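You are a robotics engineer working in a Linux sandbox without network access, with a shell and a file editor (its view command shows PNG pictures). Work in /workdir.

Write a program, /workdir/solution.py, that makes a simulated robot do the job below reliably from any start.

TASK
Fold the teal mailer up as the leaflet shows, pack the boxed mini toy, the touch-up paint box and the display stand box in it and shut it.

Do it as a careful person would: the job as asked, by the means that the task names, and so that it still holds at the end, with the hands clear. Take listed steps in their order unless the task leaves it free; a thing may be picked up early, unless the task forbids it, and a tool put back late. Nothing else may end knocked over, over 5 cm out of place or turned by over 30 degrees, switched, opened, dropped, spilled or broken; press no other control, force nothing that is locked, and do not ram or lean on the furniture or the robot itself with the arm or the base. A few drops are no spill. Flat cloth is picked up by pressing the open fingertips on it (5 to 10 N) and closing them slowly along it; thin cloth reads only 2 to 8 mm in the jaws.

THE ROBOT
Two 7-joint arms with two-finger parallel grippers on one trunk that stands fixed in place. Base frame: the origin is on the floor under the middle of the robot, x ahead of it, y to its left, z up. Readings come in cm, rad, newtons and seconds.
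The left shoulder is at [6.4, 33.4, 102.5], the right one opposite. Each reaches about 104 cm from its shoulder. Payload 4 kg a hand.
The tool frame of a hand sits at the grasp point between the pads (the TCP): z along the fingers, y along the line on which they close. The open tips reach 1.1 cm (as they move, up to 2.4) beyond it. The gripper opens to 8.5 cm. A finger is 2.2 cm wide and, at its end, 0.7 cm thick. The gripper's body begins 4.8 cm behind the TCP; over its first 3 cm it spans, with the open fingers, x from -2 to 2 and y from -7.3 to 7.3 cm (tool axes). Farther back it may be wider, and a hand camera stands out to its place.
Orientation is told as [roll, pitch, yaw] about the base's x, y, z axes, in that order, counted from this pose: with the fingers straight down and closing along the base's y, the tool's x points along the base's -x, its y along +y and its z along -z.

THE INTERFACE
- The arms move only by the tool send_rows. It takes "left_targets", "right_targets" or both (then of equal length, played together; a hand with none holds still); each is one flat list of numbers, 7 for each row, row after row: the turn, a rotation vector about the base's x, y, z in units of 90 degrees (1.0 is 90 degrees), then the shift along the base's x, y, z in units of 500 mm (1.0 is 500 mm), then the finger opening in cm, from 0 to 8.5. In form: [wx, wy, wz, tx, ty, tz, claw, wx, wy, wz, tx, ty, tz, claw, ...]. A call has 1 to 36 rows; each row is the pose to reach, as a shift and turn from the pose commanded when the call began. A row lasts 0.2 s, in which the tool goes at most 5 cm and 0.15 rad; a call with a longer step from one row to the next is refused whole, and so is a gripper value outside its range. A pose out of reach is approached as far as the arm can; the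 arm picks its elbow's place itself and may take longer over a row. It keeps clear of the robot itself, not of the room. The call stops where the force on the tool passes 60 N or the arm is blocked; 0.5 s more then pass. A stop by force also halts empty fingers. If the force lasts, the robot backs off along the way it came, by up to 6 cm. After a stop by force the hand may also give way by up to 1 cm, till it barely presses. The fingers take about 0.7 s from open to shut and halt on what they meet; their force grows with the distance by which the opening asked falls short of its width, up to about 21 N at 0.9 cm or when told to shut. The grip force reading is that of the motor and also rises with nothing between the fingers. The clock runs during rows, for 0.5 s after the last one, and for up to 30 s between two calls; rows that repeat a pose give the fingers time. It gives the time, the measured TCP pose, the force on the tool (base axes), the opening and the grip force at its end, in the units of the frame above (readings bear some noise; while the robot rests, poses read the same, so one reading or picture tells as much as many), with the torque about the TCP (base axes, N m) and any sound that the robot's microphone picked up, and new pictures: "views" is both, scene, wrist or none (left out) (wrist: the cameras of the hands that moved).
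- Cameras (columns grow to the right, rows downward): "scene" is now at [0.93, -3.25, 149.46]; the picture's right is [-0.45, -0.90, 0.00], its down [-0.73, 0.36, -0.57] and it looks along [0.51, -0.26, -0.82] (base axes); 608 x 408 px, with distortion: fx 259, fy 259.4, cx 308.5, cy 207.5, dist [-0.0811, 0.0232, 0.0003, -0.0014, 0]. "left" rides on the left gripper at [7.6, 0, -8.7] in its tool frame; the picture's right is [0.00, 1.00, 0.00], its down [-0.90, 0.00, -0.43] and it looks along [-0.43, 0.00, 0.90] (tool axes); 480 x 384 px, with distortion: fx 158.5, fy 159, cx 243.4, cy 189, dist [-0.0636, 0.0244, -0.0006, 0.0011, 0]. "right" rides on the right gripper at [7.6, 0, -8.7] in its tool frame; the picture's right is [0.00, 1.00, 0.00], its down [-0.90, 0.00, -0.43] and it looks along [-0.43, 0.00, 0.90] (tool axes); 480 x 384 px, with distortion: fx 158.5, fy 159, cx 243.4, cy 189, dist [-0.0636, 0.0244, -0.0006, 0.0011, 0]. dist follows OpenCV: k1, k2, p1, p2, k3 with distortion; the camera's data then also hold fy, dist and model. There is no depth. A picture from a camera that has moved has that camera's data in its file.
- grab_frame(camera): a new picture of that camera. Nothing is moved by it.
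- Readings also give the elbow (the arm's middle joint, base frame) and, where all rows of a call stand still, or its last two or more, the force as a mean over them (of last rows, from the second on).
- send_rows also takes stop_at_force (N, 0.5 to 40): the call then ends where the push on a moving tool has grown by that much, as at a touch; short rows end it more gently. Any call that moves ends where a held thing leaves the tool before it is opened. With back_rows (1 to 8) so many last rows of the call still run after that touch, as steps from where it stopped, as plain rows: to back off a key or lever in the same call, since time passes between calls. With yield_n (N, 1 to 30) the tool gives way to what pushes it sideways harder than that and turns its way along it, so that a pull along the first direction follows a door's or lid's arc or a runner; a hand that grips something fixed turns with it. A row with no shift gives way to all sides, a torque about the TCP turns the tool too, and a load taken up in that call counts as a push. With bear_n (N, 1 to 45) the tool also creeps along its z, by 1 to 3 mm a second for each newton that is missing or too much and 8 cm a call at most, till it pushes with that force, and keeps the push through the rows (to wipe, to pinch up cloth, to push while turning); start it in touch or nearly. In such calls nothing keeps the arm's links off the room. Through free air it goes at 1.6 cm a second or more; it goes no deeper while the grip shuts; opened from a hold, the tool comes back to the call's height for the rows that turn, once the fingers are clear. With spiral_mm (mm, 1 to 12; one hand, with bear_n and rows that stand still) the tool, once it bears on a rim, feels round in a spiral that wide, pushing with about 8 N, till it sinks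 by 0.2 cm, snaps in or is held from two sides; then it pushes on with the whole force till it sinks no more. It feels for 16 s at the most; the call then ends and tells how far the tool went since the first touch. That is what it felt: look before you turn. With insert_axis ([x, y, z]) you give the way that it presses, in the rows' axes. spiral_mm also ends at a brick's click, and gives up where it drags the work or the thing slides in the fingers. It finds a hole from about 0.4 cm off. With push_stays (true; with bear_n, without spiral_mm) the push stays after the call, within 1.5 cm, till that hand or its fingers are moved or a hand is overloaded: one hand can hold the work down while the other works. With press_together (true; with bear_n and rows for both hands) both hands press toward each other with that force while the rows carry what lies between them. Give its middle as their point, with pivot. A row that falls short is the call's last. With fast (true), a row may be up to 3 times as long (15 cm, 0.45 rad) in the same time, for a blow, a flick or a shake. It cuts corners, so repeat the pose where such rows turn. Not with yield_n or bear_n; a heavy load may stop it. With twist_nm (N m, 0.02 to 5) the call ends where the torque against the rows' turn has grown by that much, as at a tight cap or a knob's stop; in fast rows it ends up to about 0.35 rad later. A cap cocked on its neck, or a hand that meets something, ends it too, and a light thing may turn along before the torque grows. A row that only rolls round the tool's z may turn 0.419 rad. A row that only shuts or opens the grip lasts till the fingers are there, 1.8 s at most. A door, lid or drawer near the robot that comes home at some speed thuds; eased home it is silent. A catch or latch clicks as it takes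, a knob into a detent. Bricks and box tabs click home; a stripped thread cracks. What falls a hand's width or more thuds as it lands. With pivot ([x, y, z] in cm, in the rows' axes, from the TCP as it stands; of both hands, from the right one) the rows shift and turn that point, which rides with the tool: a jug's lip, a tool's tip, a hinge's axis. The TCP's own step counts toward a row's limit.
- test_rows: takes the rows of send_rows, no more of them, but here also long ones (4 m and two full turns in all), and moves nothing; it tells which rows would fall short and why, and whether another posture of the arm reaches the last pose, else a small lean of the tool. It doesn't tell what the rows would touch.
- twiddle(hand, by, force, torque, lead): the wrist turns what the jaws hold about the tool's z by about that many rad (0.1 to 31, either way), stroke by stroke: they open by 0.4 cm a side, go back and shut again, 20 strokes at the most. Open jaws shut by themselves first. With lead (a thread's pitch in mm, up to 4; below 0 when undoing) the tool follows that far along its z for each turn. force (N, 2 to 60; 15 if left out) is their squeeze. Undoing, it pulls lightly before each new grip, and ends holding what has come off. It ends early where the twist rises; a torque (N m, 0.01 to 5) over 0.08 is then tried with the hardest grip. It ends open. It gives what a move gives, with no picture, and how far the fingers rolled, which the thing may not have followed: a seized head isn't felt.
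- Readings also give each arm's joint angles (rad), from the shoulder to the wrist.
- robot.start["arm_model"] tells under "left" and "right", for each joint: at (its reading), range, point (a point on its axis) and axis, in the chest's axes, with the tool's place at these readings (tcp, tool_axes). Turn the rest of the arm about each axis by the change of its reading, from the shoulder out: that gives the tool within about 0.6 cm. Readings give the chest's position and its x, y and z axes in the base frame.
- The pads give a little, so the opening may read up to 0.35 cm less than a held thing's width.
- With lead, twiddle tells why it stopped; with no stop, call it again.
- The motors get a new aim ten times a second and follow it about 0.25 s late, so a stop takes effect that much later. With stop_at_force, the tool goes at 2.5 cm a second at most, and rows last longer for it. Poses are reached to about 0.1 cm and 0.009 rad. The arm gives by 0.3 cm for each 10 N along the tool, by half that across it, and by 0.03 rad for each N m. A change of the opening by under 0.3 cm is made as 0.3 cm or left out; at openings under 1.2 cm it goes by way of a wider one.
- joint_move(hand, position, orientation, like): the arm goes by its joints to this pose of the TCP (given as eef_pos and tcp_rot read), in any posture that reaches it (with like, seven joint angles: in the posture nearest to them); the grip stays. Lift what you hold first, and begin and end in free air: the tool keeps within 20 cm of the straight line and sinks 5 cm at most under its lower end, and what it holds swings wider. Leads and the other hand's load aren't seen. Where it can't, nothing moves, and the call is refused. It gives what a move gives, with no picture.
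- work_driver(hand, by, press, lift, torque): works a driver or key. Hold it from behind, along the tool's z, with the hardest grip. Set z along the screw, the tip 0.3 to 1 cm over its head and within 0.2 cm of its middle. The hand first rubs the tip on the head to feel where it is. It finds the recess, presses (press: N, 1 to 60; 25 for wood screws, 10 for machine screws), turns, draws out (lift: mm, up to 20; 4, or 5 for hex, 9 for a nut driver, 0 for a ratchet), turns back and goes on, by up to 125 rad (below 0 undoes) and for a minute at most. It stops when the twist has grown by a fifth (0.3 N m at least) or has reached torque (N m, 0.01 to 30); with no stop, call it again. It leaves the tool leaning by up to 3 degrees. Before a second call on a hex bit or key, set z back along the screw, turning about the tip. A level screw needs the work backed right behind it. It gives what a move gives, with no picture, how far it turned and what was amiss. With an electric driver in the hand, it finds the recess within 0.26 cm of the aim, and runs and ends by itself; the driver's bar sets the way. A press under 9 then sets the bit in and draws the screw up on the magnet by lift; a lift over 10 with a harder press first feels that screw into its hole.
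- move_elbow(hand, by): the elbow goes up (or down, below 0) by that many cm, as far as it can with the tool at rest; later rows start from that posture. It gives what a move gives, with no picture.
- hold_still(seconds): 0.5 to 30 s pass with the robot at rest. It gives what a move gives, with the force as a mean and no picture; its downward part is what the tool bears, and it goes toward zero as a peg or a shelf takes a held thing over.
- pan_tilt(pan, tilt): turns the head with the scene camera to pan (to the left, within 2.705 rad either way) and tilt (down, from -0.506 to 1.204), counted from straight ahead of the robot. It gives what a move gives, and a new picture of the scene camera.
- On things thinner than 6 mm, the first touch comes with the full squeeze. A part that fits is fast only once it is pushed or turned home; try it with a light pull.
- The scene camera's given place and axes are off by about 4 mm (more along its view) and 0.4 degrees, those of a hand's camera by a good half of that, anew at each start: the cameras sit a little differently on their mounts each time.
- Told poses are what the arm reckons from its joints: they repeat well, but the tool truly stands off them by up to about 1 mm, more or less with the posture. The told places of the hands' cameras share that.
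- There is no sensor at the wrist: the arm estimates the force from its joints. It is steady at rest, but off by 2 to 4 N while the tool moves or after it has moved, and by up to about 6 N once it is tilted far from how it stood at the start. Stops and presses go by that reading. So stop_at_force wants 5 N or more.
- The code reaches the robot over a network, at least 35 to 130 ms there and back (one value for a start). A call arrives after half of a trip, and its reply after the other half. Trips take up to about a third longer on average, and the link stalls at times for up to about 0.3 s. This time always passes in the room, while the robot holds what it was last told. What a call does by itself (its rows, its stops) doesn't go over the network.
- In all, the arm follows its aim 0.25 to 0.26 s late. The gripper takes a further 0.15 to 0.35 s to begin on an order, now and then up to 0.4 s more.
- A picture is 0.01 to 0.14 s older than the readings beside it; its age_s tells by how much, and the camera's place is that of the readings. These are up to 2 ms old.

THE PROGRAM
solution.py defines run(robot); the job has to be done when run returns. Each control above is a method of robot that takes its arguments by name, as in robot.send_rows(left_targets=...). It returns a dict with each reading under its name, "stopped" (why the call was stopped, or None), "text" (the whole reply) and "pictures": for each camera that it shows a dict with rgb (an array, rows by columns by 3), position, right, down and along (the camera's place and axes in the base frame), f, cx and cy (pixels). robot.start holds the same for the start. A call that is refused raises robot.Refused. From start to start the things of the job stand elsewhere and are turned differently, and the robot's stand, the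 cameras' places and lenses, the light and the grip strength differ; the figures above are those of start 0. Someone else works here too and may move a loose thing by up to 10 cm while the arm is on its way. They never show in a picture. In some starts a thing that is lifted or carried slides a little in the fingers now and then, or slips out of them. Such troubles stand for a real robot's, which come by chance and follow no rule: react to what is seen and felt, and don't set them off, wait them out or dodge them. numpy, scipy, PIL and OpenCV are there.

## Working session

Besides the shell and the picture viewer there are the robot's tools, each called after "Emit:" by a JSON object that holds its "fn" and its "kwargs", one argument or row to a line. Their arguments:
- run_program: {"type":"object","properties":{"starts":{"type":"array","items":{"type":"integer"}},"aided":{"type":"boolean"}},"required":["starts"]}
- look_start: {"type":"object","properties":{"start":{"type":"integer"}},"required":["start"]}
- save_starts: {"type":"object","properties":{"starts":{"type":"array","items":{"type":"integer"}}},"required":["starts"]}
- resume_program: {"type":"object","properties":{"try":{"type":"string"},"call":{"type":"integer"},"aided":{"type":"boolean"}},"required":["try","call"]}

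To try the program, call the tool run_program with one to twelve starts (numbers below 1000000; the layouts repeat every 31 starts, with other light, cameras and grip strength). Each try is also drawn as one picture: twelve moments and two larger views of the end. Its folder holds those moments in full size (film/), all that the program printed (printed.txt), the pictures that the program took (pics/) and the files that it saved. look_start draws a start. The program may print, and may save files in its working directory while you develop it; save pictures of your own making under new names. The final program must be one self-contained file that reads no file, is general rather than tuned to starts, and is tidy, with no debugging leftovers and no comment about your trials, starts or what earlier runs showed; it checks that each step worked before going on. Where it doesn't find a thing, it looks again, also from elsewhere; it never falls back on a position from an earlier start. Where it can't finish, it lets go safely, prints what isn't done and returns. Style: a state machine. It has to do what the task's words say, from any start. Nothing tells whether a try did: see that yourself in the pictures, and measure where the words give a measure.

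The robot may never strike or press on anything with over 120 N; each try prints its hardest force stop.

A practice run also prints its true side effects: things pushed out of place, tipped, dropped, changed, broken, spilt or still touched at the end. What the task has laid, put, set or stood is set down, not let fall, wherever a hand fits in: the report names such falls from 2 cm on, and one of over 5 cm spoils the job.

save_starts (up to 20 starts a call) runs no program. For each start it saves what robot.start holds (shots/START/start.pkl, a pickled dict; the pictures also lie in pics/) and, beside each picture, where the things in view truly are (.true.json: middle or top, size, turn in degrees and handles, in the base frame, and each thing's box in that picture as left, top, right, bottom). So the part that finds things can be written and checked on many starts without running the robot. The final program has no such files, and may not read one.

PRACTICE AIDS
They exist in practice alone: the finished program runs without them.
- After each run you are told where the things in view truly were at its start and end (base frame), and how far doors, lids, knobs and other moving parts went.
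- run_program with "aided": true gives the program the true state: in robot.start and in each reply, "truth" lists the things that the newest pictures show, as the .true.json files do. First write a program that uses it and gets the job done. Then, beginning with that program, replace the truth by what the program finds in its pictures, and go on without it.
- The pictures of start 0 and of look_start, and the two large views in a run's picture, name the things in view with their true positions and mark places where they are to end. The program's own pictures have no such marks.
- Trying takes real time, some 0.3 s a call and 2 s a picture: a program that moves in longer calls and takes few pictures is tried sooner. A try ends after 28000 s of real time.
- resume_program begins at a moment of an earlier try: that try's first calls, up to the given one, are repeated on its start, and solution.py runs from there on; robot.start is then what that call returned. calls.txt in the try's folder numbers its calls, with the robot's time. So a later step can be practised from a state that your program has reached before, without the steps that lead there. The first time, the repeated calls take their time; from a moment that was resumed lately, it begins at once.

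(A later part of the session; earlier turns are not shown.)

```bash
cd /workdir && cat src/c_moves.py
```

```text
# ---------------------------------------------------------------- the moves, in the mailer's frame
# Folded card springs back by over a third, so each crease is bent well past square and held there.

# A finger's way round a crease, the seconds that it stays, and its way back.
Stroke = namedtuple('Stroke', 'side out seconds back')
# Fingertips that pin the card to the table, and how far they are sent into it.
Pin = namedtuple('Pin', 'side pose depth')

UPRIGHT_GRIP = aim(90, -90, 22)
LID_HINGE = vec(0, 6.275, 6.375)
LID_LENGTH = 11.9


def edge_at(point, R, width=0, across=0, along=0):
    """The pose that puts an edge of the fingertips, so far off in the tool's x and y, at a point."""
    return Pose(vec(point) - R[:, 0] * across - R[:, 1] * along, R, width)


def lowest_edge_at(point, R, width=0):
    return edge_at(point, R, width, -1.1 * np.sign(R[2, 0]) * (abs(R[2, 0]) > 0.05))


def raised(pose, height):
    return pose._replace(p=pose.p + (0, 0, height))


def pin_for_drag(s, width):
    return Pin(s, lowest_edge_at((4 * s, 3, 0), aim(180, 0, 35, s), width), 0.6)


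def pin_back_wall(s):
    return Pin(s, lowest_edge_at((4 * s, 10.2, 0), aim(90, 0, 35, s)), 1.8)


def pin_base(s):
    return Pin(s, lowest_edge_at((3.7 * s, 3.7, 0), aim(180, 0, 40, s)), 1.8)


def pin_side(s):
    return Pin(s, lowest_edge_at((19.2 * s, 0, 0), aim(140, -40, 30, s), 6.5), 1.8)


def swing_stroke(s):
    """Gets under the overhanging front edge and swings the base up, which breaks the back crease."""
    R = aim(90, -90, 25)

    def at(angle, radius=17):
        return edge_at((5 * s, 6.15 - radius * cos(angle), 0.13 + radius * sin(angle)), R, across=1.1)
    out = [edge_at((5 * s, -14, -2.8), R, across=1.1), at(-9.5, 17.6), at(-3, 17.4), at(5, 17.3)]
    return Stroke(s, out + [at(a) for a in (15, 30, 45, 60, 68)], 4, [at(a) for a in (60, 45, 30, 15)] + [at(15, 22)])


def front_stroke(s, start=0, most=150):
    """Gets under the overhanging front wall, or behind it if it is up already, and bends it over."""
    R = aim(90, -90, 25)

    def at(angle, radius=5):
        y, z = -6.15 - radius * cos(angle) - 0.13 * sin(angle), 0.13 + radius * sin(angle) - 0.13 * cos(angle)
        return edge_at((np.interp(angle, (20, 70), (5, 3.6)) * s, y, z), R, across=1.1)
    if start < 35:
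        out = [edge_at((5 * s, -14, -2.8), R, across=1.1), at(-29, 5.9), at(-10, 5.3), at(5, 5.2), at(20, 5.1)]
    else:
        out = [at(start - 22, 8.5), at(start - 22)]
    out += [at(a) for a in (45, 70, 90, 115, 130, most) if a > start - 20]
    return Stroke(s, out, 7, [at(a) for a in (125, 105, 85, 65)] + [at(60, 9)])


def behind_wing(s, angle, radius=14):
    point = (11.7 * s, 6.15 + radius * cos(angle) + 0.9 * sin(angle), radius * sin(angle) - 0.2 * cos(angle))
    return edge_at(point, aim(180, 0, 28, s), across=1.1)


def back_stroke(s, start, most=165):
    """Raises the back wall by the lid's wing, slides down onto the wall itself and bends it over."""
    def on_wall(angle, x, radius):
        point = (x * s, 6.85 + radius * cos(angle) + 0.13 * sin(angle), radius * sin(angle) - 0.13 * cos(angle))
        return edge_at(point, aim(180, 25, 25, s), across=-1.1)
    out = [behind_wing(s, start - 8, 17.5)] + [behind_wing(s, a) for a in np.linspace(start - 8, 118, 8)]
    out += [on_wall(128, 11, 13), on_wall(136, 7.5, 11), on_wall(142, 5, 8), on_wall(146, 4, 5.5), on_wall(most, 4, 5.5)]
    back = [on_wall(146, 4, 5.5), on_wall(138, 5, 8), on_wall(130, 7.5, 11), on_wall(122, 11, 13)]
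    return Stroke(s, out, 7, back + [behind_wing(s, a) for a in (110, 95, 80, 70)] + [behind_wing(s, 70, 18)])


def nudge_stroke(s, start):
    """Sets the back wall square again after its ears have pushed it out."""
    out = [behind_wing(s, start - 10, 18), behind_wing(s, start - 10), behind_wing(s, 85), behind_wing(s, 94)]
    return Stroke(s, out, 2, [behind_wing(s, 72), behind_wing(s, 72, 18)])


def ear_stroke(s, wall, wall_angle=85):
    """Sweeps an ear round its crease. At the back the hand leans far, to keep clear of the lid and its wing."""
    hinge, inward = 6.2 + 1.8 * cos(wall_angle), np.interp(wall_angle, (88, 96), (0, 4.5))

    def at(angle, radius=4.2):
        x, y = (9 + radius * cos(angle)) * s, hinge - radius * sin(angle)
        if wall == 'front':
            return Pose(vec(x, -y, 2.8), aim(180, 0, 5, s), 0)
        toward, lean, z = (np.interp(angle, (0, 45, 95), steps) for steps in (
            (-10, -35, -68), (55, 50 + inward, 43 + inward), (3.2, 3.6, 3.9)))
        return Pose(vec(x, y, z), aim(toward + 180, toward, lean, s), 0)
    out = [at(-38, 9), at(-60, 6.6), at(-30, 4.6), at(0, 4.4)] if wall == 'back' else [at(-46, 6.4), at(-27, 5.3), at(0, 4.7)]
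    out += [at(20, 4.4)] + [at(a) for a in (45, 70, 95, 115, 133)]
    return Stroke(s, out, 5, [at(a) for a in (115, 95, 70, 45)] + [at(30, 7)])


def wing_stroke(s, start=0):
    def at(angle, radius=4.3):
        toward = np.interp(angle, (30, 60, 90, 115, 138), (0, -10, -25, -42, -60))
        return Pose(vec((8.2 + radius * cos(angle)) * s, 6.5 - radius * sin(angle), 11.3), aim(150, toward, 55, s), 0)
    behind = min(-32, start - 22)
    out = [at(behind + 7, 8.5), at(behind, 4.9)] + [at(a) for a in (-10, 15, 40, 65, 90, 105, 120, 135)]
    return Stroke(s, out, 5, [at(a) for a in (115, 95, 75, 55)] + [at(50, 8)])


def on_front_wall(s, width=0, y=-6.25, lean=36):
    return Pose(vec(3.7 * s, y, 4.0), aim(180, 0, lean, s), width)


def tipped(s, angle, pivot):
    """The grip on the front wall, with the blank tipped about a line on that hand's side."""
    pose, R, line = on_front_wall(s), ry(angle * s), vec(pivot * s, 0, 0)
    return Pose(line + R @ (pose.p - line), R @ pose.R, 0)


def side_wall_paths(s):
    """A finger's ways to go under a side's strip, to lift it, to stand it up and to roll it inward."""
    def finger(x, z, width=0, outward=10, forward=22):
        return edge_at((x * s, 0, z), ry(outward * s) @ aim(90, -90, forward), width, along=-s * width / 2)

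    def lifting(angle, outward, forward, radius=11.4):
        return finger(9.3 + radius * cos(angle) + 0.9 * sin(angle), radius * sin(angle) - 0.6 * cos(angle), 0, outward, forward)

    def rolling(angle):
        x = 9 + 4.8 * cos(angle) + (0.825 if angle < 180 else 0.125) * sin(angle)
        width = np.clip(9.5 - x + min(1.3, (270 - angle) / 40), 0.9, 6.6)
        return finger(x, 6.4 + 4.8 * sin(angle) - 0.15 * cos(angle), width)
    return ([finger(26, 2, 0, 40, 0), finger(21.3, 1.8, 0, 40, 0)],
            [lifting(15, 40, 0, 11.8), lifting(25, 40, 0, 11.6)],
            [lifting(*a) for a in ((35, 40, 4), (45, 40, 8), (60, 33, 14), (75, 22, 19), (92, 10, 22))],
            [rolling(a) for a in range(105, 256, 15)] + [on_side_wall(s, 1.5)])


def on_side_wall(s, width, rock=0):
    return Pose(vec(8.98 * s, 0, 2), ry(rock * s) @ UPRIGHT_GRIP, width)


def over_side_wall(s, z):
    return lowest_edge_at((8.6 * s, 0, z), UPRIGHT_GRIP)


def on_side_top(s, z):
    """One fingertip on top of a side wall, clear of the lid."""
    R = aim(90, 0, 40, s)
    return edge_at((9.15 * s, -2, z), R, 3, along=1.5 * np.sign(R[2, 1]))


def on_lid(lid, distance):
    return LID_HINGE + distance * vec(0, -sin(lid), cos(lid))


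def on_flap(lid, flap, distance):
    return on_lid(lid, LID_LENGTH) + distance * vec(0, -sin(lid + flap), cos(lid + flap))


def flap_grip(s, lid, flap, width=0, distance=2.6):
    return Pose(on_flap(lid, flap, distance) + (3.5 * s, 0, 0), rx(lid + flap) @ aim(180, 0, 30, s), width)


def flap_path(s, start=0):
    return [flap_grip(s, -flap / 12, flap) for flap in np.linspace(start, 92, 7)]


def tuck_paths(s, start=0):
    """One finger bends the flap in and the other brings the lid down, till the flap is behind the
    front wall; then the second finger alone presses the lid home."""
    def both(lid, flap, lean=0, width=None, distance=3.2):
        front = on_flap(lid, flap, distance) + HALF_CARD * vec(0, cos(lid + flap), sin(lid + flap))
        across, normal = vec(0, cos(lean), sin(lean)), vec(0, cos(lid), sin(lid))
        width = width or ((LID_HINGE - front) @ normal + HALF_CARD) / (across @ normal)
        return Pose(front + across * width / 2 + (3 * s, 0, 0), rx(lean) @ aim(180, 0, 0, s), width)

    def level(y, lean, width):
        return Pose(vec(3 * s, y, 7.05) + width / 2 * vec(0, cos(lean), sin(lean)), rx(lean) @ aim(180, 0, 0, s), width)

    def rear(lid, distance):
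        point = on_lid(lid, distance) + HALF_CARD * vec(0, cos(lid), sin(lid)) + (3 * s, 0, 0)
        return Pose(point - 4 * vec(0, cos(10), sin(10)), rx(10) @ aim(180, 0, 0, s), 8)
    bend = [both(start + lid, flap, 0, width, distance) for lid, flap, width, distance in (
        (-5, 20, 6, 7), (0, 32, 6, 4.2), (1, 52, 6, 4.3), (6, 62, 6, 4.3), (9, 80, 5.5, 4), (10, 100, 4.5, 3.6))]
    lower = [both(lid, 110) for lid in np.linspace(start + 14, 45, 4)] + [both(55, 110, 3), both(62, 110, 9)]
    enter = [both(67, 108, 13), both(71, 106, 16), level(-5.4, 9, 5.7), level(-5.7, 2, 6)]
    return bend + lower, enter, [level(-8, 2, 8), rear(86, 7.7), rear(90, 8), rear(92, 8)]


def lid_stroke(s, start, flap):
    """Gets under the flap of a lid that is half shut and stands it up again."""
    def at(lid, x=6, below=1.2):
        point = on_flap(lid, flap, 3.3) - below * vec(0, cos(lid + flap), sin(lid + flap))
        return Pose(point + (x * s, 0, 0), aim(180, 0, 46, s), 0)
    first = min(start + 10, 66)
    out = [at(first, 12)] + [at(lid) for lid in np.linspace(first, -14, 8)]
    return Stroke(s, out, 4, [at(0), at(20, 6, 2), at(20, 13, 2)])


def in_mailer(x, z, width=0, y=0.1):
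    return Pose(vec(x, y, z), UPRIGHT_GRIP, width)


def poses_of(*parts):
    """(side, pose) for all poses of strokes, pins and (side, poses) pairs."""
    poses = []
    for part in parts:
        if isinstance(part, Stroke):
            poses += [(part.side, pose) for pose in part.out + part.back]
        elif isinstance(part, Pin):
            poses.append((part.side, part.pose))
        else:
            poses += [(part[0], pose) for pose in part[1]]
    return poses


def front_work(s):
    return poses_of(swing_stroke(s), front_stroke(s), pin_back_wall(-s), pin_base(-s))


def back_work(s):
    return poses_of(back_stroke(s, 25), nudge_stroke(s, 78), pin_side(-s))


def wall_work(_=None):
    return [pose for s in SIDES for pose in poses_of(
        ear_stroke(s, 'back'), ear_stroke(s, 'front'), pin_side(s), (s, [on_front_wall(s)]),
        (s, sum(side_wall_paths(s), [])))]


def pack_work(s):
    return poses_of((s, [in_mailer(x, z, 4) for x, z in ((-2.5, 1), (2.5, 1), (0, 10))]))


def wing_work(s):
    return poses_of(wing_stroke(s), (-s, [on_front_wall(-s)]))


def flap_work(s):
    return poses_of((s, flap_path(s) + [flap_grip(s, 0, 0, 5, 8)]), (-s, [on_front_wall(-s)]))


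def tuck_work(s):
    return poses_of((s, sum(tuck_paths(s), [])), (-s, [on_side_top(-s, 6)]))


def reopening_work(s):
    return poses_of(lid_stroke(s, 55, 55), (-s, [on_side_top(-s, 6)]))
```

```bash
cd /workdir && sed -n 1,345p src/f_job.py
```

```text
# ---------------------------------------------------------------- the job

CREASE_RANGE = {'back': (0, 100), 'front': (0, 100), 'lid': (-20, 95), 'flap': (0, 120)}
SHUT_SIDE = ('outer', 'top', 'inner')
BACK_BENDS = (171, 166, 172, 176)
CARRY_HEIGHT = 3.2
PACKING_SIDE = {'display stand box': 1, 'touch-up paint box': -1, 'boxed mini toy': 0}


class Job:
    """A state machine. Each state first checks what was last seen: where its aim is met it names the
    next state, and otherwise it acts, looks again and stays."""

    TRIES = {'clear the way': 11, 'overhang': 6, 'ears': 8, 'side walls': 6, 'pack': 14, 'wings': 6, 'shut': 7}

    def __init__(self, robot):
        self.robot, self.hands = robot, Hands(robot)
        self.states = {'survey': self.survey, 'clear the way': self.clear_the_way, 'overhang': self.overhang,
                       'back crease': self.back_crease, 'front wall': self.front_wall,
                       'work place': self.work_place, 'back wall': self.back_wall, 'ears': self.ears,
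                       'side walls': self.side_walls, 'pack': self.pack, 'lid place': self.lid_place,
                       'wings': self.wings, 'flap': self.flap, 'shut': self.shut}
        self.state, self.tries = 'survey', Counter()
        self.frame = self.table = self.planner = self.carried = None
        self.mounts, self.seen = {}, []
        self.angles, self.loose = {'lid': 0}, []
        self.items, self.packed, self.locked = {}, [], []

    def run(self):
        while self.state != 'done':
            self.tries[self.state] += 1
            if self.tries[self.state] > self.TRIES.get(self.state, 4) + 1:
                names = list(self.states)
                print('Not done:', ', '.join(names[names.index(self.state):]))
                return
            try:
                self.state = self.states[self.state]() or self.state
            except (Trouble, self.robot.Refused) as trouble:
                print(f'{self.state}: {trouble}')
                self.recover()
        print('The mailer is folded, packed and shut.')

    def recover(self):
        for step in (self.put_down, self.let_go, self.look) if self.planner else ():
            try:
                step()
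            except (Trouble, self.robot.Refused) as trouble:
                print(f'recovering: {trouble}')

    # ---- looking

    def view(self, camera='scene'):
        picture = self.robot.grab_frame(camera=camera)['pictures'][camera]
        return View(picture, self.hands.solids(), camera, self.mounts.get(camera, np.zeros(6)))

    def views(self):
        return [self.view(camera) for camera in CAMERAS]

    def card(self, frame=None, angles=None):
        return np.vstack([cover(o) for o in mailer_outlines(frame or self.frame, self.angles if angles is None else angles)])

    def item_points(self, but=None):
        tops = [item.frame.to_base(cover(item_corners(item.size)[[1, 3, 7, 5]]) - (0, 0, drop))
                for name, item in self.items.items() if name != but for drop in (0, 1)]
        return np.vstack(tops + [np.zeros((0, 3))])

    def scenery(self, but=None):
        return np.vstack([self.card(), self.item_points(but)])

    def stand_by(self, sides=SIDES):
        for s in sorted(sides, key=lambda s: self.hands.sent[s].p[2]):
            goal = self.planner.look_pose(s, self.frame, self.card())
            if length(goal.p - self.hands.sent[s].p) > 2.5 or self.hands.sent[s].w:
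                self.travel(s, goal)

    def look(self):
        """Brings both hands aside, and finds the mailer and the angles of its loose creases."""
        for _ in range(3):
            if self.angles.get('rocked'):
                self.settle()
            self.stand_by()
            views = self.seen = self.views()
            if not self.measure(views):
                last, shifts = self.frame, product(*[(0, -4, 4, -8, 8, -12, 12)] * 2, (0, -15, 15, -30, 30))
                self.frame = search_mailer(views[0], [last.moved(*shift) for shift in shifts], self.angles, self.table.leaflet)
                if not self.measure(views):
                    self.frame = last
            elif not self.angles.get('rocked'):
                return views
        raise Trouble('the mailer does not look as it should')

    def settle(self):
        """Presses the base of a blank that has rocked back onto its lid down again."""
        pin = max((pin_base(s) for s in SIDES), key=lambda pin: min(
            3, self.planner.room(poses_of(pin), self.frame.origin, self.frame.yaw)[0]) - self.hands.sent[pin.side].p[2] / 50)
        self.approach(pin.side, raised(pin.pose, 5), False)
        self.go(pin.side, [pin.pose], 0.6)
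        self.angles['rocked'] = 0
        self.lift(pin.side, 6)

    def measure(self, views):
        """Fits the mailer's place and its loose creases to the views; tells whether they agree with it."""
        matches = mailer_matches(views, self.frame, self.angles, self.table.leaflet, 9, 2)
        frame, angles = self.frame, dict(self.angles)

        def score(change):
            return sum(m.score(mailer_outlines(frame, {**angles, **change})) for m in matches)
        for _ in range(2):
            if 10 < angles.get('back', 0) < 55:
                angles['rocked'] = max((0, 1), key=lambda rocked: score({'rocked': rocked}))
            for crease in self.loose:
                low, high = CREASE_RANGE.get(crease, (-10, 100))
                expected = self.angles.get(crease, 0)
                angles[crease] = max([expected] + list(range(low, high + 1, 10)),
                                     key=lambda a: score({crease: a}) - min(30, abs(a - expected)))
            frame, angles = fit_mailer(matches, frame, angles, self.loose)
        agrees = matches[0].agreement(mailer_outlines(frame, angles))[0] > 0.75
        if agrees:
            self.frame, self.angles = frame, angles
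        return agrees

    def check_unmoved(self):
        matches = mailer_matches([self.view()], self.frame, self.angles, self.table.leaflet, 6, 2)
        frame = fit_mailer(matches, self.frame, self.angles)[0]
        fits = [matches[0].agreement(mailer_outlines(f, self.angles))[0] for f in (self.frame, frame)]
        if fits[0] < 0.66 or (frame.apart(self.frame) > 1.5 and fits[1] > fits[0] + 0.03):
            raise Trouble('the mailer has moved')

    def on_the_table(self, point):
        return self.table.inside(point) > -25 and self.table.gap(point) > 0 and not (self.locked and self.in_the_box(point))

    def in_the_box(self, points):
        return box_distance(self.frame.from_base(points)[..., :2], (-8.6, -6), (8.6, 6)) < 0

    def is_packed(self, name, views):
        """An item that was set in counts unless it shows only outside; one that was lost, if it shows only inside."""
        if name in self.items:
            return False
        patches = [shrink(view.item_colour(name) & enclosed(view.teal()), 1) for view in views]
        inside = any(self.in_the_box(view.lift(patch, 2)).sum() > 12 for view, patch in zip(views, patches))
        outside = any(find_item(view, name, self.on_the_table) for view in views)
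        return (inside or not outside) if name in self.packed else (inside and not outside)

    def find_items(self, views, needed=ITEMS):
        """Finds the items on the table; for those that are needed it looks from other places too."""
        sure = set(self.packed) | {name for name, item in self.items.items() if item.close_up}
        for swing in (0, 35, -35):
            for s in SIDES if swing else ():
                pose, spin = self.planner.look_pose(s, self.frame, self.card()), rz(swing * s)
                pose = Pose(self.frame.origin + spin @ (pose.p - self.frame.origin) + (0, 0, 8), spin @ pose.R, 0)
                if self.planner.hand_room(s, pose) > 0:
                    self.travel(s, pose)
            for name, view in product(ITEMS, self.views() if swing else views):
                found = name not in sure and find_item(view, name, self.on_the_table)
                if found and (found.in_sight > 0.85 or name not in self.items):
                    self.items[name] = found
                    sure |= {name} if found.in_sight > 0.85 else set()
            if sure >= set(needed):
                return
        if any(name not in self.items for name in needed):
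            raise Trouble('not in sight: ' + ', '.join(name for name in needed if name not in self.items))

    # ---- moving, in the mailer's frame

    def go(self, side, poses, step=1.3, frame=None, touch=None):
        return self.hands.move({side: [(frame or self.frame).place(pose) for pose in poses]}, step, touch)

    def travel(self, side, goal, but=None):
        """Takes a hand through free air to a goal; the other hand makes way first, if it is idle."""
        if self.idle(side) and self.hands.twisted(side) and length(goal.p - self.hands.sent[side].p) > 12:
            self.make_way(side, [self.hands.sent[-side]])
        detours = self.frame.to_base([(25 * side, -4, 0), (18 * side, -16, 0), (25 * side, 14, 0)])
        task = side, goal, self.scenery(but), self.table, detours, self.loaded(side)
        route = self.hands.plan(*task)
        if self.idle(-side) and min(self.hands.other_arm_gap(side, pose) for pose in route) < 5:
            self.make_way(-side, route)
            route = self.hands.plan(*task)
        self.hands.move({side: route})

    def loaded(self, side):
        return bool(self.carried) and self.carried.side == side

    def idle(self, side):
        return self.hands.sent[side].p[2] > TABLE_Z + 12.5 and not self.loaded(side)

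    def make_way(self, side, poses):
        """Takes a hand back, away from these poses of the other one, and untwists its arm there."""
        points = np.vstack([hand_points(pose).reshape(-1, 3)[::7] for pose in poses] + [self.card()])
        goal = self.planner.aside(side, points)
        if length(goal.p - self.hands.sent[side].p) > 1:
            try:
                self.hands.move({side: self.hands.plan(side, goal, self.scenery(), self.table)})
            except Trouble:
                if not self.idle(side):
                    raise
                self.hands.unwind(side, goal)
        if self.hands.twisted(side):
            self.hands.unwind(side, goal)

    def approach(self, side, pose, check=True):
        """Goes to a pose by the mailer, and makes sure on the way that the mailer is still there."""
        if check:
            self.travel(side, self.frame.place(raised(pose, max(3, 10 - pose.p[2]))))
            self.check_unmoved()
        self.travel(side, self.frame.place(pose))

    def lift(self, side, height):
        pose = self.hands.sent[side]
        self.hands.move({side: [raised(pose, max(0, TABLE_Z + height - pose.p[2]))]})

    def let_go(self):
        """Opens the hands that are at work and draws them back along their fingers, then up."""
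        for s in sorted(SIDES, key=lambda s: self.hands.force(s)[2]):
            if not self.idle(s):
                self.hands.grip(s, min(8.5, max(self.hands.sent[s].w, self.hands.read(s, 'gripper_width') + 2.5)))
                pose = self.hands.sent[s]
                self.hands.move({s: [pose._replace(p=pose.p - 6 * pose.R[:, 2])]}, 1.5)
                self.lift(s, 13)

    def pin(self, pin):
        self.approach(pin.side, raised(pin.pose, 0.8))
        self.press(pin, self.frame)

    def press(self, pin, frame):
        """An arm that presses down slips away from its shoulder, so it aims back toward it."""
        home = (frame.from_base(self.hands.arms[pin.side].shoulder) - pin.pose.p) * (1, 1, 0)
        aimed = pin.pose.p + 0.2 * pin.depth * home / length(home) + (0, 0, 2 * HALF_CARD - pin.depth)
        self.go(pin.side, [pin.pose._replace(p=aimed)], 0.6, frame)
        if self.hands.force(pin.side)[2] < 8 * pin.depth - 3:
            raise Trouble('the finger bears on nothing')

    def drag(self, side, start, end):
        """Takes pressing fingertips along from one place of a frame to another, and a little farther, as they slip."""
        pose, beyond = self.hands.sent[side], start.toward(end, 1.3 + 0.8 / start.apart(end))
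        held = Pose(start.from_base(pose.p), start.R.T @ pose.R, pose.w)
        self.hands.move({side: [frame.place(held) for frame in way_between(start, beyond)]}, 0.8)
        self.lift(side, pose.p[2] - TABLE_Z + 4)

    def stroke(self, stroke, expected, step=1.3):
        self.approach(stroke.side, stroke.out[0], False)
        self.go(stroke.side, stroke.out[1:], step)
        self.hands.wait(stroke.seconds)
        self.go(stroke.side, stroke.back, 2)
        self.angles.update(expected)

    def around_front_wall(self, side, lean):
        """Open fingers on either side of the front wall, as it leans."""
        return on_front_wall(side, 4.5, -6.25 - 5 * cos(self.angles['front']), lean)

    def hold_front_wall(self, side, lean=36):
        around, grip = self.around_front_wall(side, lean), on_front_wall(side, lean=lean)
        self.approach(side, raised(around, 4.5))
        self.go(side, [around, grip._replace(p=(around.p + grip.p) / 2, w=1.5), grip], 2)
        if not 0.15 < self.hands.grip(side, 0) < 0.8:
            raise Trouble('the front wall is not in the fingers')

    def release_front_wall(self, side, lean=36):
        around = self.around_front_wall(side, lean)
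        self.go(side, [around] * 4 + [raised(around, 6)], 2)

    def carry_mailer(self, place):
        """Slides the mailer to a place by its front wall."""
        way = way_between(self.frame, place)
        side, lean = max(product(SIDES, (0, 18, 36)), key=lambda how: min(
            [self.planner.hand_room(how[0], frame.place(on_front_wall(how[0], lean=how[1]))) for frame in way] + [6]) - how[1] / 50)
        grip = on_front_wall(side, lean=lean)
        self.make_way(-side, [frame.place(grip) for frame in way])
        self.hold_front_wall(side, lean)
        self.hands.move({side: [frame.place(raised(grip, 0.2)) for frame in way] + [place.place(grip)]}, 1.0)
        self.frame = place
        self.release_front_wall(side, lean)
        self.look()

    # ---- handling the items

    def close_look(self, name, side):
        """An item that lies under a hand, as that hand's camera or else the head sees it."""
        expected = self.items.pop(name).frame
        for camera in (HAND[side], 'scene'):
            view = self.view(camera)
            found = find_item(view, name, lambda point: length(point - expected.origin) < 16)
            if found and found.in_sight > 0.6:
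                found = found if camera == 'scene' else fit_top(view, found)
                frame = Frame(found.frame.x, found.frame.y, expected.yaw + wrap(2 * (found.frame.yaw - expected.yaw)) / 2)
                self.items[name] = found._replace(frame=frame, close_up=True)
                return self.items[name]
        raise Trouble(f'the {name} is gone')

    def pick(self, name, grasp):
        """Takes an item up, after a last look at it from close by."""
        item, side = self.items[name], grasp.side
        hover = grasp.pose._replace(p=grasp.pose.p - 4 * grasp.pose.R[:, 2] + (0, 0, 1.5))
        self.travel(side, item.frame.place(hover), but=name)
        seen = self.close_look(name, side)
        in_reach = self.planner.hand_room(side, seen.frame.place(grasp.pose)) > -0.3
        if seen.frame.apart(item.frame, 3) > 2.5 or seen.size != item.size or not in_reach:
            raise Trouble(f'the {name} is not where it seemed to be')
        self.items[name] = seen._replace(close_up=False)
        if self.go(side, [hover, grasp.pose], 1, seen.frame, touch=8):
            raise Trouble(f'the fingers met something by the {name}')
        if not self.hands.clasp(side, grasp.width):
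            raise Trouble(f'the {name} is not in the fingers')
        self.carried = grasp
        del self.items[name]
        self.hands.move({side: [raised(self.hands.sent[side], CARRY_HEIGHT)]}, 1)

    def check_load(self):
        if self.hands.read(self.carried.side, 'gripper_force') < 0.4:
            raise Trouble('the item has slipped in the fingers')

    def carry(self, goal):
        self.check_load()
        self.travel(self.carried.side, goal._replace(w=self.hands.sent[self.carried.side].w))
        self.check_load()

    def put_down(self, floor=0.0, spare=2.0):
        """Lowers what is carried, straight down, till it stands, and lets go of it."""
        if self.carried:
            (side, held, width), pose = self.carried, self.hands.sent[self.carried.side]
            self.carried = None
            self.hands.move({side: [raised(pose, TABLE_Z + floor + held.p[2] - 0.1 - pose.p[2])]}, 0.6, touch=7)
            self.hands.grip(side, min(8.5, width + spare))
            self.hands.move({side: [raised(self.hands.sent[side], 3)]}, 1)

    def shift_item(self, name, keep_out, mailer):
        return self.park(name, keep_out, mailer) or self.fetch(name)

    def park(self, name, keep_out, mailer):
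        """Sets an item down where it is out of the way and can be packed from."""
        item, others = self.items[name], [item for other, item in self.items.items() if other != name]
        later = np.vstack([self.card(mailer, WALLS_UP), self.item_points(name)])
        grasp, place = self.planner.parking(item, others, keep_out, self.scenery(name), later)
        if not grasp:
            return False
        self.pick(name, grasp)
        self.carry(place.place(raised(grasp.pose, CARRY_HEIGHT)))
        self.put_down()
        self.items[name] = item._replace(frame=place, close_up=False)
        return True

    def fetch(self, name):
        """Draws an item that lies too far off to be grasped nearer, with the fingertips on its top."""
        item = self.items[name]
```

```bash
cd /workdir && sed -n 345,700p src/f_job.py
```

```text
        item = self.items[name]
        fetching = self.planner.fetching(item, self.scenery(name))
        if not fetching:
            return False
        pin, place = fetching
        self.travel(pin.side, item.frame.place(raised(pin.pose, 4)), but=name)
        seen = self.close_look(name, pin.side)
        if seen.frame.apart(item.frame, 0) > 2:
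            raise Trouble(f'the {name} is not where it seemed to be')
        del self.items[name]
        start = Frame(seen.frame.x, seen.frame.y, item.frame.yaw)
        self.go(pin.side, [raised(pin.pose, 3), raised(pin.pose, 0.8)], frame=start)
        self.press(pin, start)
        self.drag(pin.side, start, place)
        return True

    # ---- the states

    def survey(self):
        """Finds the blank, the table and the items, and tunes the cameras on the blank."""
        self.mounts = {}
        for pan in (None, 0, -0.7, 0.7):
            if pan is not None:
                self.hands.take_in(self.robot.pan_tilt(pan=pan, tilt=0.9))
            first = self.views()
            self.frame = find_blank(first[0])
            if self.frame:
                break
        else:
            raise Trouble('the mailer is not in sight')
        self.mounts, self.frame = tune_cameras(first, self.frame)
        self.table, before = Table(first[0], self.frame), self.frame
        self.planner = Planner(self.hands.arms, self.table)
        views = self.look()
        self.mounts, self.frame = tune_cameras(views + first if self.frame.apart(before) < 1 else views, self.frame)
        self.table = self.planner.table = Table(views[0], self.frame)
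        self.find_items(views)
        return 'clear the way'

    def outlines_of_items(self):
        return {name: item.frame.to_base(cover(item_corners(item.size)[[0, 2, 6, 4]], 3)) for name, item in self.items.items()}

    def walls_place(self, start, cost):
        def room(origins, yaw):
            return np.minimum(self.planner.wall_room(origins, yaw), np.maximum(self.planner.lid_room(origins, yaw), 0) + 2.5)
        return self.planner.work_place(start, room, [(c, cost) for c in self.outlines_of_items().values()])

    def clear_the_way(self):
        """While the blank is still flat, moves the items that would be run over or be hard to reach later."""
        if len(self.items) < len(ITEMS):
            self.find_items(self.look())
        outlines = self.outlines_of_items()
        edge = self.planner.edge_place(self.frame, outlines.values())[0]
        place = self.walls_place(edge, 1.2)

        def keep_out(points):
            return np.min([footprint_gap(way_between(self.frame, edge), FLAT_PARTS, points),
                           footprint_gap(way_between(edge, place), LOW_PARTS, points) - 1,
                           footprint_gap([place], WORK_PARTS, points)], axis=0)
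        for name in sorted(self.items, key=lambda n: length(self.items[n].frame.origin)):
            later = np.vstack([self.card(place, WALLS_UP), self.item_points(name)])
            if keep_out(outlines[name]).min() < -0.3 or self.planner.packing_room(self.items[name], later) < 0.3:
                if self.tries[self.state] < self.TRIES[self.state] and self.shift_item(name, keep_out, place):
                    self.find_items(self.look())
                    return None
        return 'overhang'

    def overhang(self):
        """Drags the blank till its front sticks out over the table's edge."""
        place, side = self.planner.edge_place(self.frame, self.outlines_of_items().values(),
                                              4 if self.tries[self.state] == 1 else 1)
        if self.planner.short_of_edge(self.frame, side) < 0.3 and place.apart(self.frame, 20) < 3:
            return 'back crease'
        turning = abs(place.yaw - self.frame.yaw) > 1
        pin = max((pin_for_drag(s, 8 if turning else 4) for s in SIDES), key=lambda pin: min(
            self.planner.room(poses_of(pin), frame.origin, frame.yaw)[0] for frame in (self.frame, place)))
        self.stand_by([-pin.side])
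        self.pin(pin)
        self.drag(pin.side, self.frame, place)
        self.frame = place
        self.look()
        return None

    def front_side(self):
        return max(SIDES, key=lambda s: min(self.planner.room_for(front_work, s, self.frame.origin, self.frame.yaw)[0], 3)
                   - 4 * max(0, self.planner.short_of_edge(self.frame, s)))

    def back_crease(self):
        """Breaks the back crease, so that the lid stands off the table and a finger can get under it."""
        self.loose, s = ['back'], self.front_side()
        if self.planner.short_of_edge(self.frame, s) > 1:
            return 'overhang'
        if self.angles.get('back', 0) > 17:
            return 'front wall'
        self.pin(pin_back_wall(-s))
        self.stroke(swing_stroke(s), {})
        self.lift(s, 13)
        self.lift(-s, 8)
        self.angles.update({'back': 30, 'rocked': 1})
        self.look()
        return None

    def front_wall(self):
        self.loose, s = ['front', 'back'], self.front_side()
        angle, tries = self.angles.get('front', 0), self.tries[self.state]
        if angle > (72 if tries < 3 else 64):
            return 'work place'
        if angle < 35 and self.planner.short_of_edge(self.frame, s) > 1:
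            return 'overhang'
        self.pin(pin_base(-s))
        self.stroke(front_stroke(s, angle, min(160, 145 + 5 * tries)), {'front': 78}, 1.0)
        self.lift(-s, 9)
        self.look()
        return None

    def bring_in_reach(self, enough=0.5):
        """Unless the blank has enough room, turns it so that each hand can work on its own side."""
        now = self.planner.wall_room(self.frame.origin, self.frame.yaw)[0]
        place = self.walls_place(self.frame, 6) if now < enough else self.frame
        better = self.planner.wall_room(place.origin, place.yaw)[0] > now + 1
        if better:
            self.carry_mailer(place)
        return better

    def work_place(self):
        return None if self.tries[self.state] < 4 and self.bring_in_reach(2) else 'back wall'

    def back_wall(self):
        self.loose, tries = ['back', 'front'], self.tries[self.state]
        if self.angles['back'] > (89.3 if tries < 4 else 80):
            return 'ears'
        self.bring_in_reach()
        s = self.planner.best_side(back_work, self.frame)
        self.pin(pin_side(-s))
        self.stroke(back_stroke(s, self.angles['back'], BACK_BENDS[min(tries, 4) - 1]), {'back': 90}, 1.8)
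        self.lift(-s, 5)
        self.look()
        return None

    def ears(self):
        self.loose = ['back', 'front']
        self.angles.update(ear_angles(self.seen, self.frame, self.angles))
        for s in SIDES:
            walls = [wall for wall in ('back', 'front') if self.angles[wall + ' ear', s] < 62]
            if walls:
                self.bring_in_reach()
                self.pin(pin_side(-s))
                for wall in walls:
                    self.stroke(ear_stroke(s, wall, self.angles[wall]), {(wall + ' ear', s): 85})
                self.lift(-s, 5)
                self.look()
                return None
        return 'side walls'

    def side_walls(self):
        """Rolls each side's strip up and over the ears, till its tabs click into the base."""
        if len(self.locked) == 2:
            return 'pack'
        s = -self.locked[0] if self.locked else -1
        self.bring_in_reach()
        if not self.locked and self.angles['back'] < 89:
            self.square_back_wall()
        self.stand_by()
        self.hold_front_wall(-s)
        self.roll(s)
        if self.hands.grip(s, 0) > 0.6:
            self.angles.update({(part, s): 90 for part in SHUT_SIDE})
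            if self.lock(s):
                self.locked.append(s)
                self.angles.update({'front': 90, 'back': 90, ('front ear', s): 90, ('back ear', s): 90})
        else:
            self.hands.grip(s, 3)
        self.loose = [('wing', 1), ('wing', -1)] if s in self.locked else [(part, s) for part in SHUT_SIDE] + ['back', 'front']
        self.lift(s, 10)
        self.release_front_wall(-s)
        self.look()
        return None

    def square_back_wall(self):
        s = self.planner.best_side(back_work, self.frame)
        self.pin(pin_side(-s))
        self.stroke(nudge_stroke(s, self.angles['back']), {'back': 90})
        self.lift(-s, 5)

    def roll(self, s):
        """The hand on the front wall tips the blank, so that the other one gets under the strip and can roll it."""
        under, lifting, standing, rolling = side_wall_paths(s)
        angle, pivot = (9.5, 9.4) if self.locked else (7, 22.5)
        self.approach(s, under[0], False)
        self.go(-s, [tipped(-s, angle, pivot)], 0.5)
        self.go(s, under[1:])
        self.hands.move({-s: [self.frame.place(tipped(-s, a, pivot)) for a in (angle / 2, 0)],
                         s: [self.frame.place(pose) for pose in lifting]}, 1.0)
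        self.go(s, standing, 1.5)
        self.go(s, rolling, 0.9)

    def lock(self, s):
        """Pinches the rolled wall and rocks it till its tabs have slid over their slots, then presses on
        its top; tells whether the tabs clicked."""
        clicks = self.hands.clicks
        for depth in (2.0, 2.4, 2.8):
            self.go(s, [on_side_wall(s, 0)])
            for rock in (8, 8, 10, 12, 14, 16):
                if self.hands.read(s, 'gripper_width') > 1.15:
                    self.go(s, [on_side_wall(s, 0, share * rock) for share in (1, -1, -1, 0, 0)], 0.4)
            self.go(s, [on_side_wall(s, 0, rock) for rock in (16, 16, 0, 0)], 0.4)
            self.hands.grip(s, 3)
            self.go(s, [raised(on_side_wall(s, 3), 6.5), over_side_wall(s, 8)], 2)
            self.go(s, [over_side_wall(s, 6.9), over_side_wall(s, 6.9 - depth)], 0.5)
            self.hands.wait(4)
            self.go(s, [over_side_wall(s, 8)])
            if self.hands.clicks > clicks:
                return True
            self.go(s, [raised(on_side_wall(s, 5), 6.5), on_side_wall(s, 5)], 2)
        return False

    def pack(self):
        """Sets the two low boxes in and slides them to the sides, then sets the toy between them."""
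        views = self.look()
        self.packed = [name for name in ITEMS if self.is_packed(name, views)]
        name = next((name for name in PACKING_SIDE if name not in self.packed), None)
        if not name:
            return 'lid place'
        self.find_items(views, [name])
        grasps = [grasp for _, grasp in self.planner.packing_grasps(self.items[name], self.scenery(name))]
        usable = [g for g in grasps if self.planner.room_for(pack_work, g.side, self.frame.origin, self.frame.yaw)[0] > 0]
        if usable:
            self.set_in(name, usable[0])
        elif grasps:
            self.carry_mailer(self.planner.packing_place(self.frame, grasps[0].side, self.outlines_of_items().values()))
        elif not self.shift_item(name, lambda points: footprint_gap([self.frame], BOX_PARTS, points), self.frame):
            raise Trouble(f'there is no way to take the {name}')
        return None

    def set_in(self, name, grasp):
        s, way, low = grasp.side, PACKING_SIDE[name], grasp.pose.p[2] + 2 * HALF_CARD
        self.pick(name, grasp)
        self.carry(self.frame.place(in_mailer(16 * s, low + 3, y=-1)))
        self.check_unmoved()
        width = self.hands.sent[s].w
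        self.go(s, [in_mailer(x, low + z, width) for x, z in ((15 * s, 7.3), (2.1 * way, 7.3), (2.1 * way, 2.5))], 2)
        self.check_load()
        self.put_down(2 * HALF_CARD, 0.7 if way else 0.4)
        self.packed.append(name)
        if way:
            self.go(s, [in_mailer(-1.5 * way, low + 3, y=0.6)] * 4)
            if not self.go(s, [in_mailer(x * way, 1.0, y=0.6) for x in (-1.5, 1.9)], 0.5, touch=10):
                self.go(s, [in_mailer(1.2 * way, 1.0, y=0.6)])
        self.lift(s, 10)

    def lid_place(self):
        if self.planner.lid_room(self.frame.origin, self.frame.yaw)[0] > 1:
            return 'wings'
        place = self.planner.work_place(self.frame, self.planner.lid_room, [])
        if place.apart(self.frame) < 2.5:
            return 'wings'
        self.carry_mailer(place)
        return None

    def wings(self):
        for s in SIDES:
            if self.angles.get(('wing', s), 0) < 72:
                self.hold_front_wall(-s)
                self.stroke(wing_stroke(s, self.angles.get(('wing', s), 0)), {('wing', s): 83})
                self.release_front_wall(-s)
                self.look()
                return None
        return 'flap'

    def flap(self):
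        self.loose, s = ['flap'], self.planner.best_side(flap_work, self.frame)
        lid, flap = self.angles.get('lid', 0), self.angles.get('flap', 0)
        if flap > 40:
            return 'shut'
        self.hold_front_wall(-s)
        self.approach(s, flap_grip(s, lid, flap, 5, 8), False)
        self.go(s, [flap_grip(s, lid, flap, 5), flap_grip(s, lid, flap)], 2)
        if self.hands.grip(s, 0) < 0.15:
            raise Trouble('the flap is not in the fingers')
        self.go(s, flap_path(s, flap))
        self.hands.wait(4)
        self.go(s, [flap_grip(s, -3, 75), flap_grip(s, 0, 57)])
        self.hands.grip(s, 4)
        self.go(s, [flap_grip(s, 0, 57, 4, 9)], 2)
        self.angles.update({'lid': 0, 'flap': 54})
        self.stand_by([s])
        self.release_front_wall(-s)
        self.look()
        return None

    def shut(self):
        """Tucks the flap in and presses the lid home. A lid whose flap missed is stood up for a new go."""
        self.loose, lid, flap = ['lid', 'flap'], self.angles['lid'], self.angles['flap']
        if lid > 84 and flap > 78:
            return 'done'
        missed = lid > 20 and not (lid > 70 and flap > 85)
        s = self.planner.best_side(reopening_work if missed else tuck_work, self.frame)
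        self.approach(-s, on_side_top(-s, 8))
        self.go(-s, [on_side_top(-s, 5.7)], 0.5)
        if missed:
            self.stroke(lid_stroke(s, lid, flap), {'lid': 5})
        else:
            self.tuck(s, lid)
        self.lift(s, 14)
        self.lift(-s, 12)
        self.look()
        if missed and self.angles['lid'] <= 20:
            self.loose, self.angles['flap'] = [], min(self.angles['flap'], 40)
            return 'lid place'
        return None

    def tuck(self, s, lid):
        lowering, entering, pressing = tuck_paths(s, lid)
        if lid > 70:
            self.approach(s, raised(pressing[0], 3), False)
        else:
            self.approach(s, lowering[0], False)
            self.go(s, lowering[1:], 1.0)
            self.go(s, entering, 0.4)
        self.go(s, pressing, 0.5)
        self.hands.wait(5)
        self.angles.update({'lid': 90, 'flap': 90, ('wing', 1): 89, ('wing', -1): 89})

WALLS_UP = {'front': 90, 'back': 89, **{(part, s): 90 for s in SIDES for part in ('front ear', 'back ear') + SHUT_SIDE}}


def run(robot):
    Job(robot).run()
```

```bash
cd /workdir && cat src/e_hands.py
```

```text
# ---------------------------------------------------------------- driving the arms

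class Hands:
    """Moves the two hands through poses in the base frame and keeps their readings."""

    def __init__(self, robot):
        self.robot, self.readings, self.clicks = robot, dict(robot.start), 0
        self.arms = {s: Arm(robot.start, HAND[s]) for s in SIDES}
        self.sent = {s: self.measured(s, min(8.5, self.read(s, 'gripper_width'))) for s in SIDES}

    def read(self, side, name):
        return self.readings[HAND[side] + '_' + name]

    def measured(self, side, width):
        R = tool_axes(self.read(side, 'tcp_rot'))
        return Pose(vec(self.read(side, 'eef_pos')) + R[:, 2] * tip_length(width), R, width)

    def take_in(self, reply):
        self.readings.update(reply)
        self.clicks += sum(line.count('click') for line in reply['text'].splitlines() if line.startswith('heard'))

    def wait(self, seconds):
        self.take_in(self.robot.hold_still(seconds=seconds))

    def rows(self, paths, step):
        """The paths cut into rows, with the hands passing their n-th poses together."""
        rows = {s: [self.sent[s]] for s in paths}
        for goals in zip(*paths.values()):
            legs = [(rows[s][-1], goal, rotvec(goal.R @ rows[s][-1].R.T)) for s, goal in zip(paths, goals)]
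            count = 1 + int(max(max(length(b.p - a.p) / step, length(spin) / min(0.12, 0.04 + step / 20),
                                    abs(b.w - a.w) / 2) for a, b, spin in legs))
            for s, (a, b, spin) in zip(paths, legs):
                rows[s] += [Pose(a.p + share * (b.p - a.p), Rotation.from_rotvec(share * spin).as_matrix() @ a.R,
                                 a.w + share * (b.w - a.w)) for share in np.arange(1, count + 1) / count]
        return {s: poses[1:] for s, poses in rows.items()}

    def row(self, side, pose):
        start = self.sent[side]
        shift = pose.p - pose.R[:, 2] * tip_length(pose.w) - start.p + start.R[:, 2] * tip_length(start.w)
        return np.r_[rotvec(pose.R @ start.R.T) / (np.pi / 2), shift / 50, np.clip(pose.w, 0, 8.5)]

    def move(self, paths, step=3.5, touch=None):
        """Plays {side: poses}. With 'touch' it ends at that force and tells so. A stop for what has left
        the fingers is passed over, as the callers check their grips, and a hand that was pressing presses
        again; any other stop is trouble."""
        rows = self.rows(paths, step)
        options, lead = {'stop_at_force': touch} if touch else {}, next(iter(rows))
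        while rows[lead]:
            batch = {s: poses[:36] for s, poses in rows.items()}
            targets = {HAND[s] + '_targets': np.concatenate([self.row(s, pose) for pose in poses]).tolist()
                       for s, poses in batch.items()}
            self.take_in(self.robot.send_rows(**targets, **options))
            stopped = self.readings['stopped'] or ''
            row = re.search(r'row (\d+)', stopped)
            done = int(row.group(1)) if row else len(batch[lead])
            self.sent.update({s: poses[:done][-1] for s, poses in batch.items()})
            resting = {s: [self.sent[s]] * 2 for s in SIDES if s not in rows and HAND[s] + ' hand' in stopped}
            if stopped:
                self.resync(SIDES if 'limit' in stopped else [*rows, *resting])
            if 'left the' in stopped:
                if resting:
                    self.move(resting, 0.6)
                return self.move({s: poses[done:] or poses[-1:] for s, poses in rows.items()}, step, touch)
            if stopped and touch and length(self.force(lead)) < 40:
                return True
            if stopped or any(self.lag(s) > 0.7 + length(self.force(s)) / 11 for s in rows):
                self.resync(rows)
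                raise Trouble(stopped or 'a hand fell short of its goal')
            rows = {s: poses[done:] for s, poses in rows.items()}
        return False

    def force(self, side):
        return vec(self.read(side, 'contact_force'))

    def lag(self, side):
        sent, now = self.sent[side], self.measured(side, self.sent[side].w)
        return length(sent.p - now.p) + 3 * length(rotvec(sent.R @ now.R.T))

    def resync(self, sides):
        for s in sides:
            self.sent[s] = self.measured(s, self.sent[s].w)

    def grip(self, side, width):
        """Sets the opening with the fingertips in place, and returns the opening reached."""
        self.move({side: [self.sent[side]._replace(w=width)] * 5})
        return self.read(side, 'gripper_width')

    def clasp(self, side, width):
        """Shuts the fingers on a light carton by small steps, till the motor just feels it, and tells whether
        that was at this width. The jaws take no step under 0.3 cm, so they back off before each finer one."""
        coarse = np.arange(0.25, self.sent[side].w - width - 0.3, 0.32)[::-1]
        for spare in (*coarse, *np.arange(-0.1, -0.5, -0.07)):
            if spare < -0.15:
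                self.grip(side, width + spare + 0.45)
            self.grip(side, width + spare)
            if self.read(side, 'gripper_force') > 1.5:
                return spare < 0
        return False

    def solids(self):
        """Boxes, by their corners, around both hands and arms."""
        boxes = []
        for s in SIDES:
            hand = self.measured(s, self.read(s, 'gripper_width'))
            boxes += [box_corners(low - 0.6, high + 0.6) @ hand.R.T + hand.p for low, high in zip(*hand_boxes(hand.w))]
            boxes += [box_corners(p - 5.5, p + 5.5) for p in self.arms[s].links(self.read(s, 'joint angles'))]
        return boxes

    def routes(self, side, goal, detours):
        """Ways up, across and down to a goal, the lowest and straightest first."""
        start = self.sent[side]
        (heading, lean), (end_heading, end_lean) = unaim(start.R), unaim(goal.R)
        spin = wrap(end_heading - heading)
        spin = min((spin, spin - np.copysign(360, spin)), key=lambda way: self.strain(side, goal, way) + abs(way) / 400)
        least = max(min(start.p[2], goal.p[2]), TABLE_Z + 3.5)
        heights = [least] + [TABLE_Z + z for z in (9, 14, 20, 27, 33) if TABLE_Z + z > least + 1]
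        for height, via, haste in product(heights, [[]] + [[point] for point in detours], (1, 0.4, 2.5)):
            corners = vec([(*start.p[:2], max(start.p[2], height))] + [(*point[:2], height) for point in via]
                          + [(*goal.p[:2], max(goal.p[2], height))])
            gone = np.r_[0, np.cumsum(length(np.diff(corners, axis=0)) + 0.01)]
            route = []
            for share in np.linspace(0, 1, 2 + int(max(gone[-1] / 4, abs(spin) / 18, length(end_lean - lean) / 12))):
                turned = share if haste == 1 else np.interp(share, (0, 1 / (1 + haste), 1), (0, haste / (1 + haste), 1))
                tilt = lean + turned * (end_lean - lean)
                point = vec([np.interp(share * gone[-1], gone, column) for column in corners.T])
                route.append(Pose(point, aim(heading + turned * spin, bearing(tilt), length(tilt)),
                                  goal.w if share > 0.5 else start.w))
            yield route + [goal]

    def strain(self, side, goal, spin):
        """How far the wrist's joints would pass their limits, if the camera swung by this much on the way."""
        start, arm, joints, worst = self.sent[side], self.arms[side], self.read(side, 'joint angles'), 0
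        (heading, lean), end_lean = unaim(start.R), unaim(goal.R)[1]
        for share in np.linspace(0, 1, 3 + int(abs(spin) / 40))[1:]:
            tilt = lean + share * (end_lean - lean)
            R = aim(heading + share * spin, bearing(tilt), length(tilt))
            joints = arm.inverse(Pose(start.p + share * (goal.p - start.p), R, goal.w), joints)[0]
            worst = max(0, abs(joints[6]) - 2.7, abs(joints[4]) - 2.7)
        return 3 * worst

    def other_arm_gap(self, side, pose):
        other, links = self.sent[-side], self.arms[-side].links(self.read(-side, 'joint angles'))
        return min(hand_gap(pose, hand_points(other).reshape(-1, 3)), hand_gap(pose, links) - 5.5)

    def plan(self, side, goal, scenery, table, detours=(), loaded=False):
        """The first route that keeps 2 cm from the scenery, the leaflet and the other arm, or else the one
        that comes nearest to that. A loaded hand keeps low and over the table, in case its load slips."""
        links = self.arms[-side].links(self.read(-side, 'joint angles'))
        scenery = np.vstack([scenery, hand_points(self.sent[-side]).reshape(-1, 3)])

        def gap(pose):
            gaps = [hand_gap(pose, scenery), hand_gap(pose, links) - 5.5, table.gap(hand_points(pose)).min(),
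                    self.arms[side].forearm_gap(pose, scenery)]
            return min(gaps + ([load_gap(pose, scenery), table.inside(pose.p) - 2] if loaded else []))

        ends, best = [(pose, gap(pose)) for pose in (self.sent[side], goal)], (np.inf, None)
        for route in self.routes(side, goal, detours):
            shortfall = loaded * 0.15 * max(0, route[1].p[2] - max(end.p[2] for end, _ in ends))
            for pose in self.rows({side: route}, 3)[side]:
                wanted = min([2] + [clear + 0.25 * length(pose.p - end.p) - 0.3 for end, clear in ends])
                shortfall = max(shortfall, wanted - gap(pose), -1 - self.arms[side].margin(wrist_of(pose)))
                if shortfall > best[0] - 0.1:
                    break
            else:
                best = shortfall, route
                if not shortfall:
                    break
        return best[1]

    def twisted(self, side):
        """Whether an arm's shoulder or wrist has swung over to the side where its joints soon run out."""
        joints = vec(self.read(side, 'joint angles'))
        return joints[1] < 0 or np.abs(joints).max() > 2.75 or (joints[5] < -0.2 and abs(joints[4]) > 1.6)

    def unwind(self, side, pose):
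        """Takes a hand to a pose in free air by its joints, in an easy posture."""
        place = {'position': (pose.p - pose.R[:, 2] * tip_length(self.sent[side].w)).tolist(),
                 'orientation': Rotation.from_matrix(pose.R @ READING_AXES).as_euler('xyz').tolist()}
        with suppress(self.robot.Refused):
            self.take_in(self.robot.joint_move(hand=HAND[side], like=EASY_POSTURE.tolist(), **place))
            self.resync([side])
```

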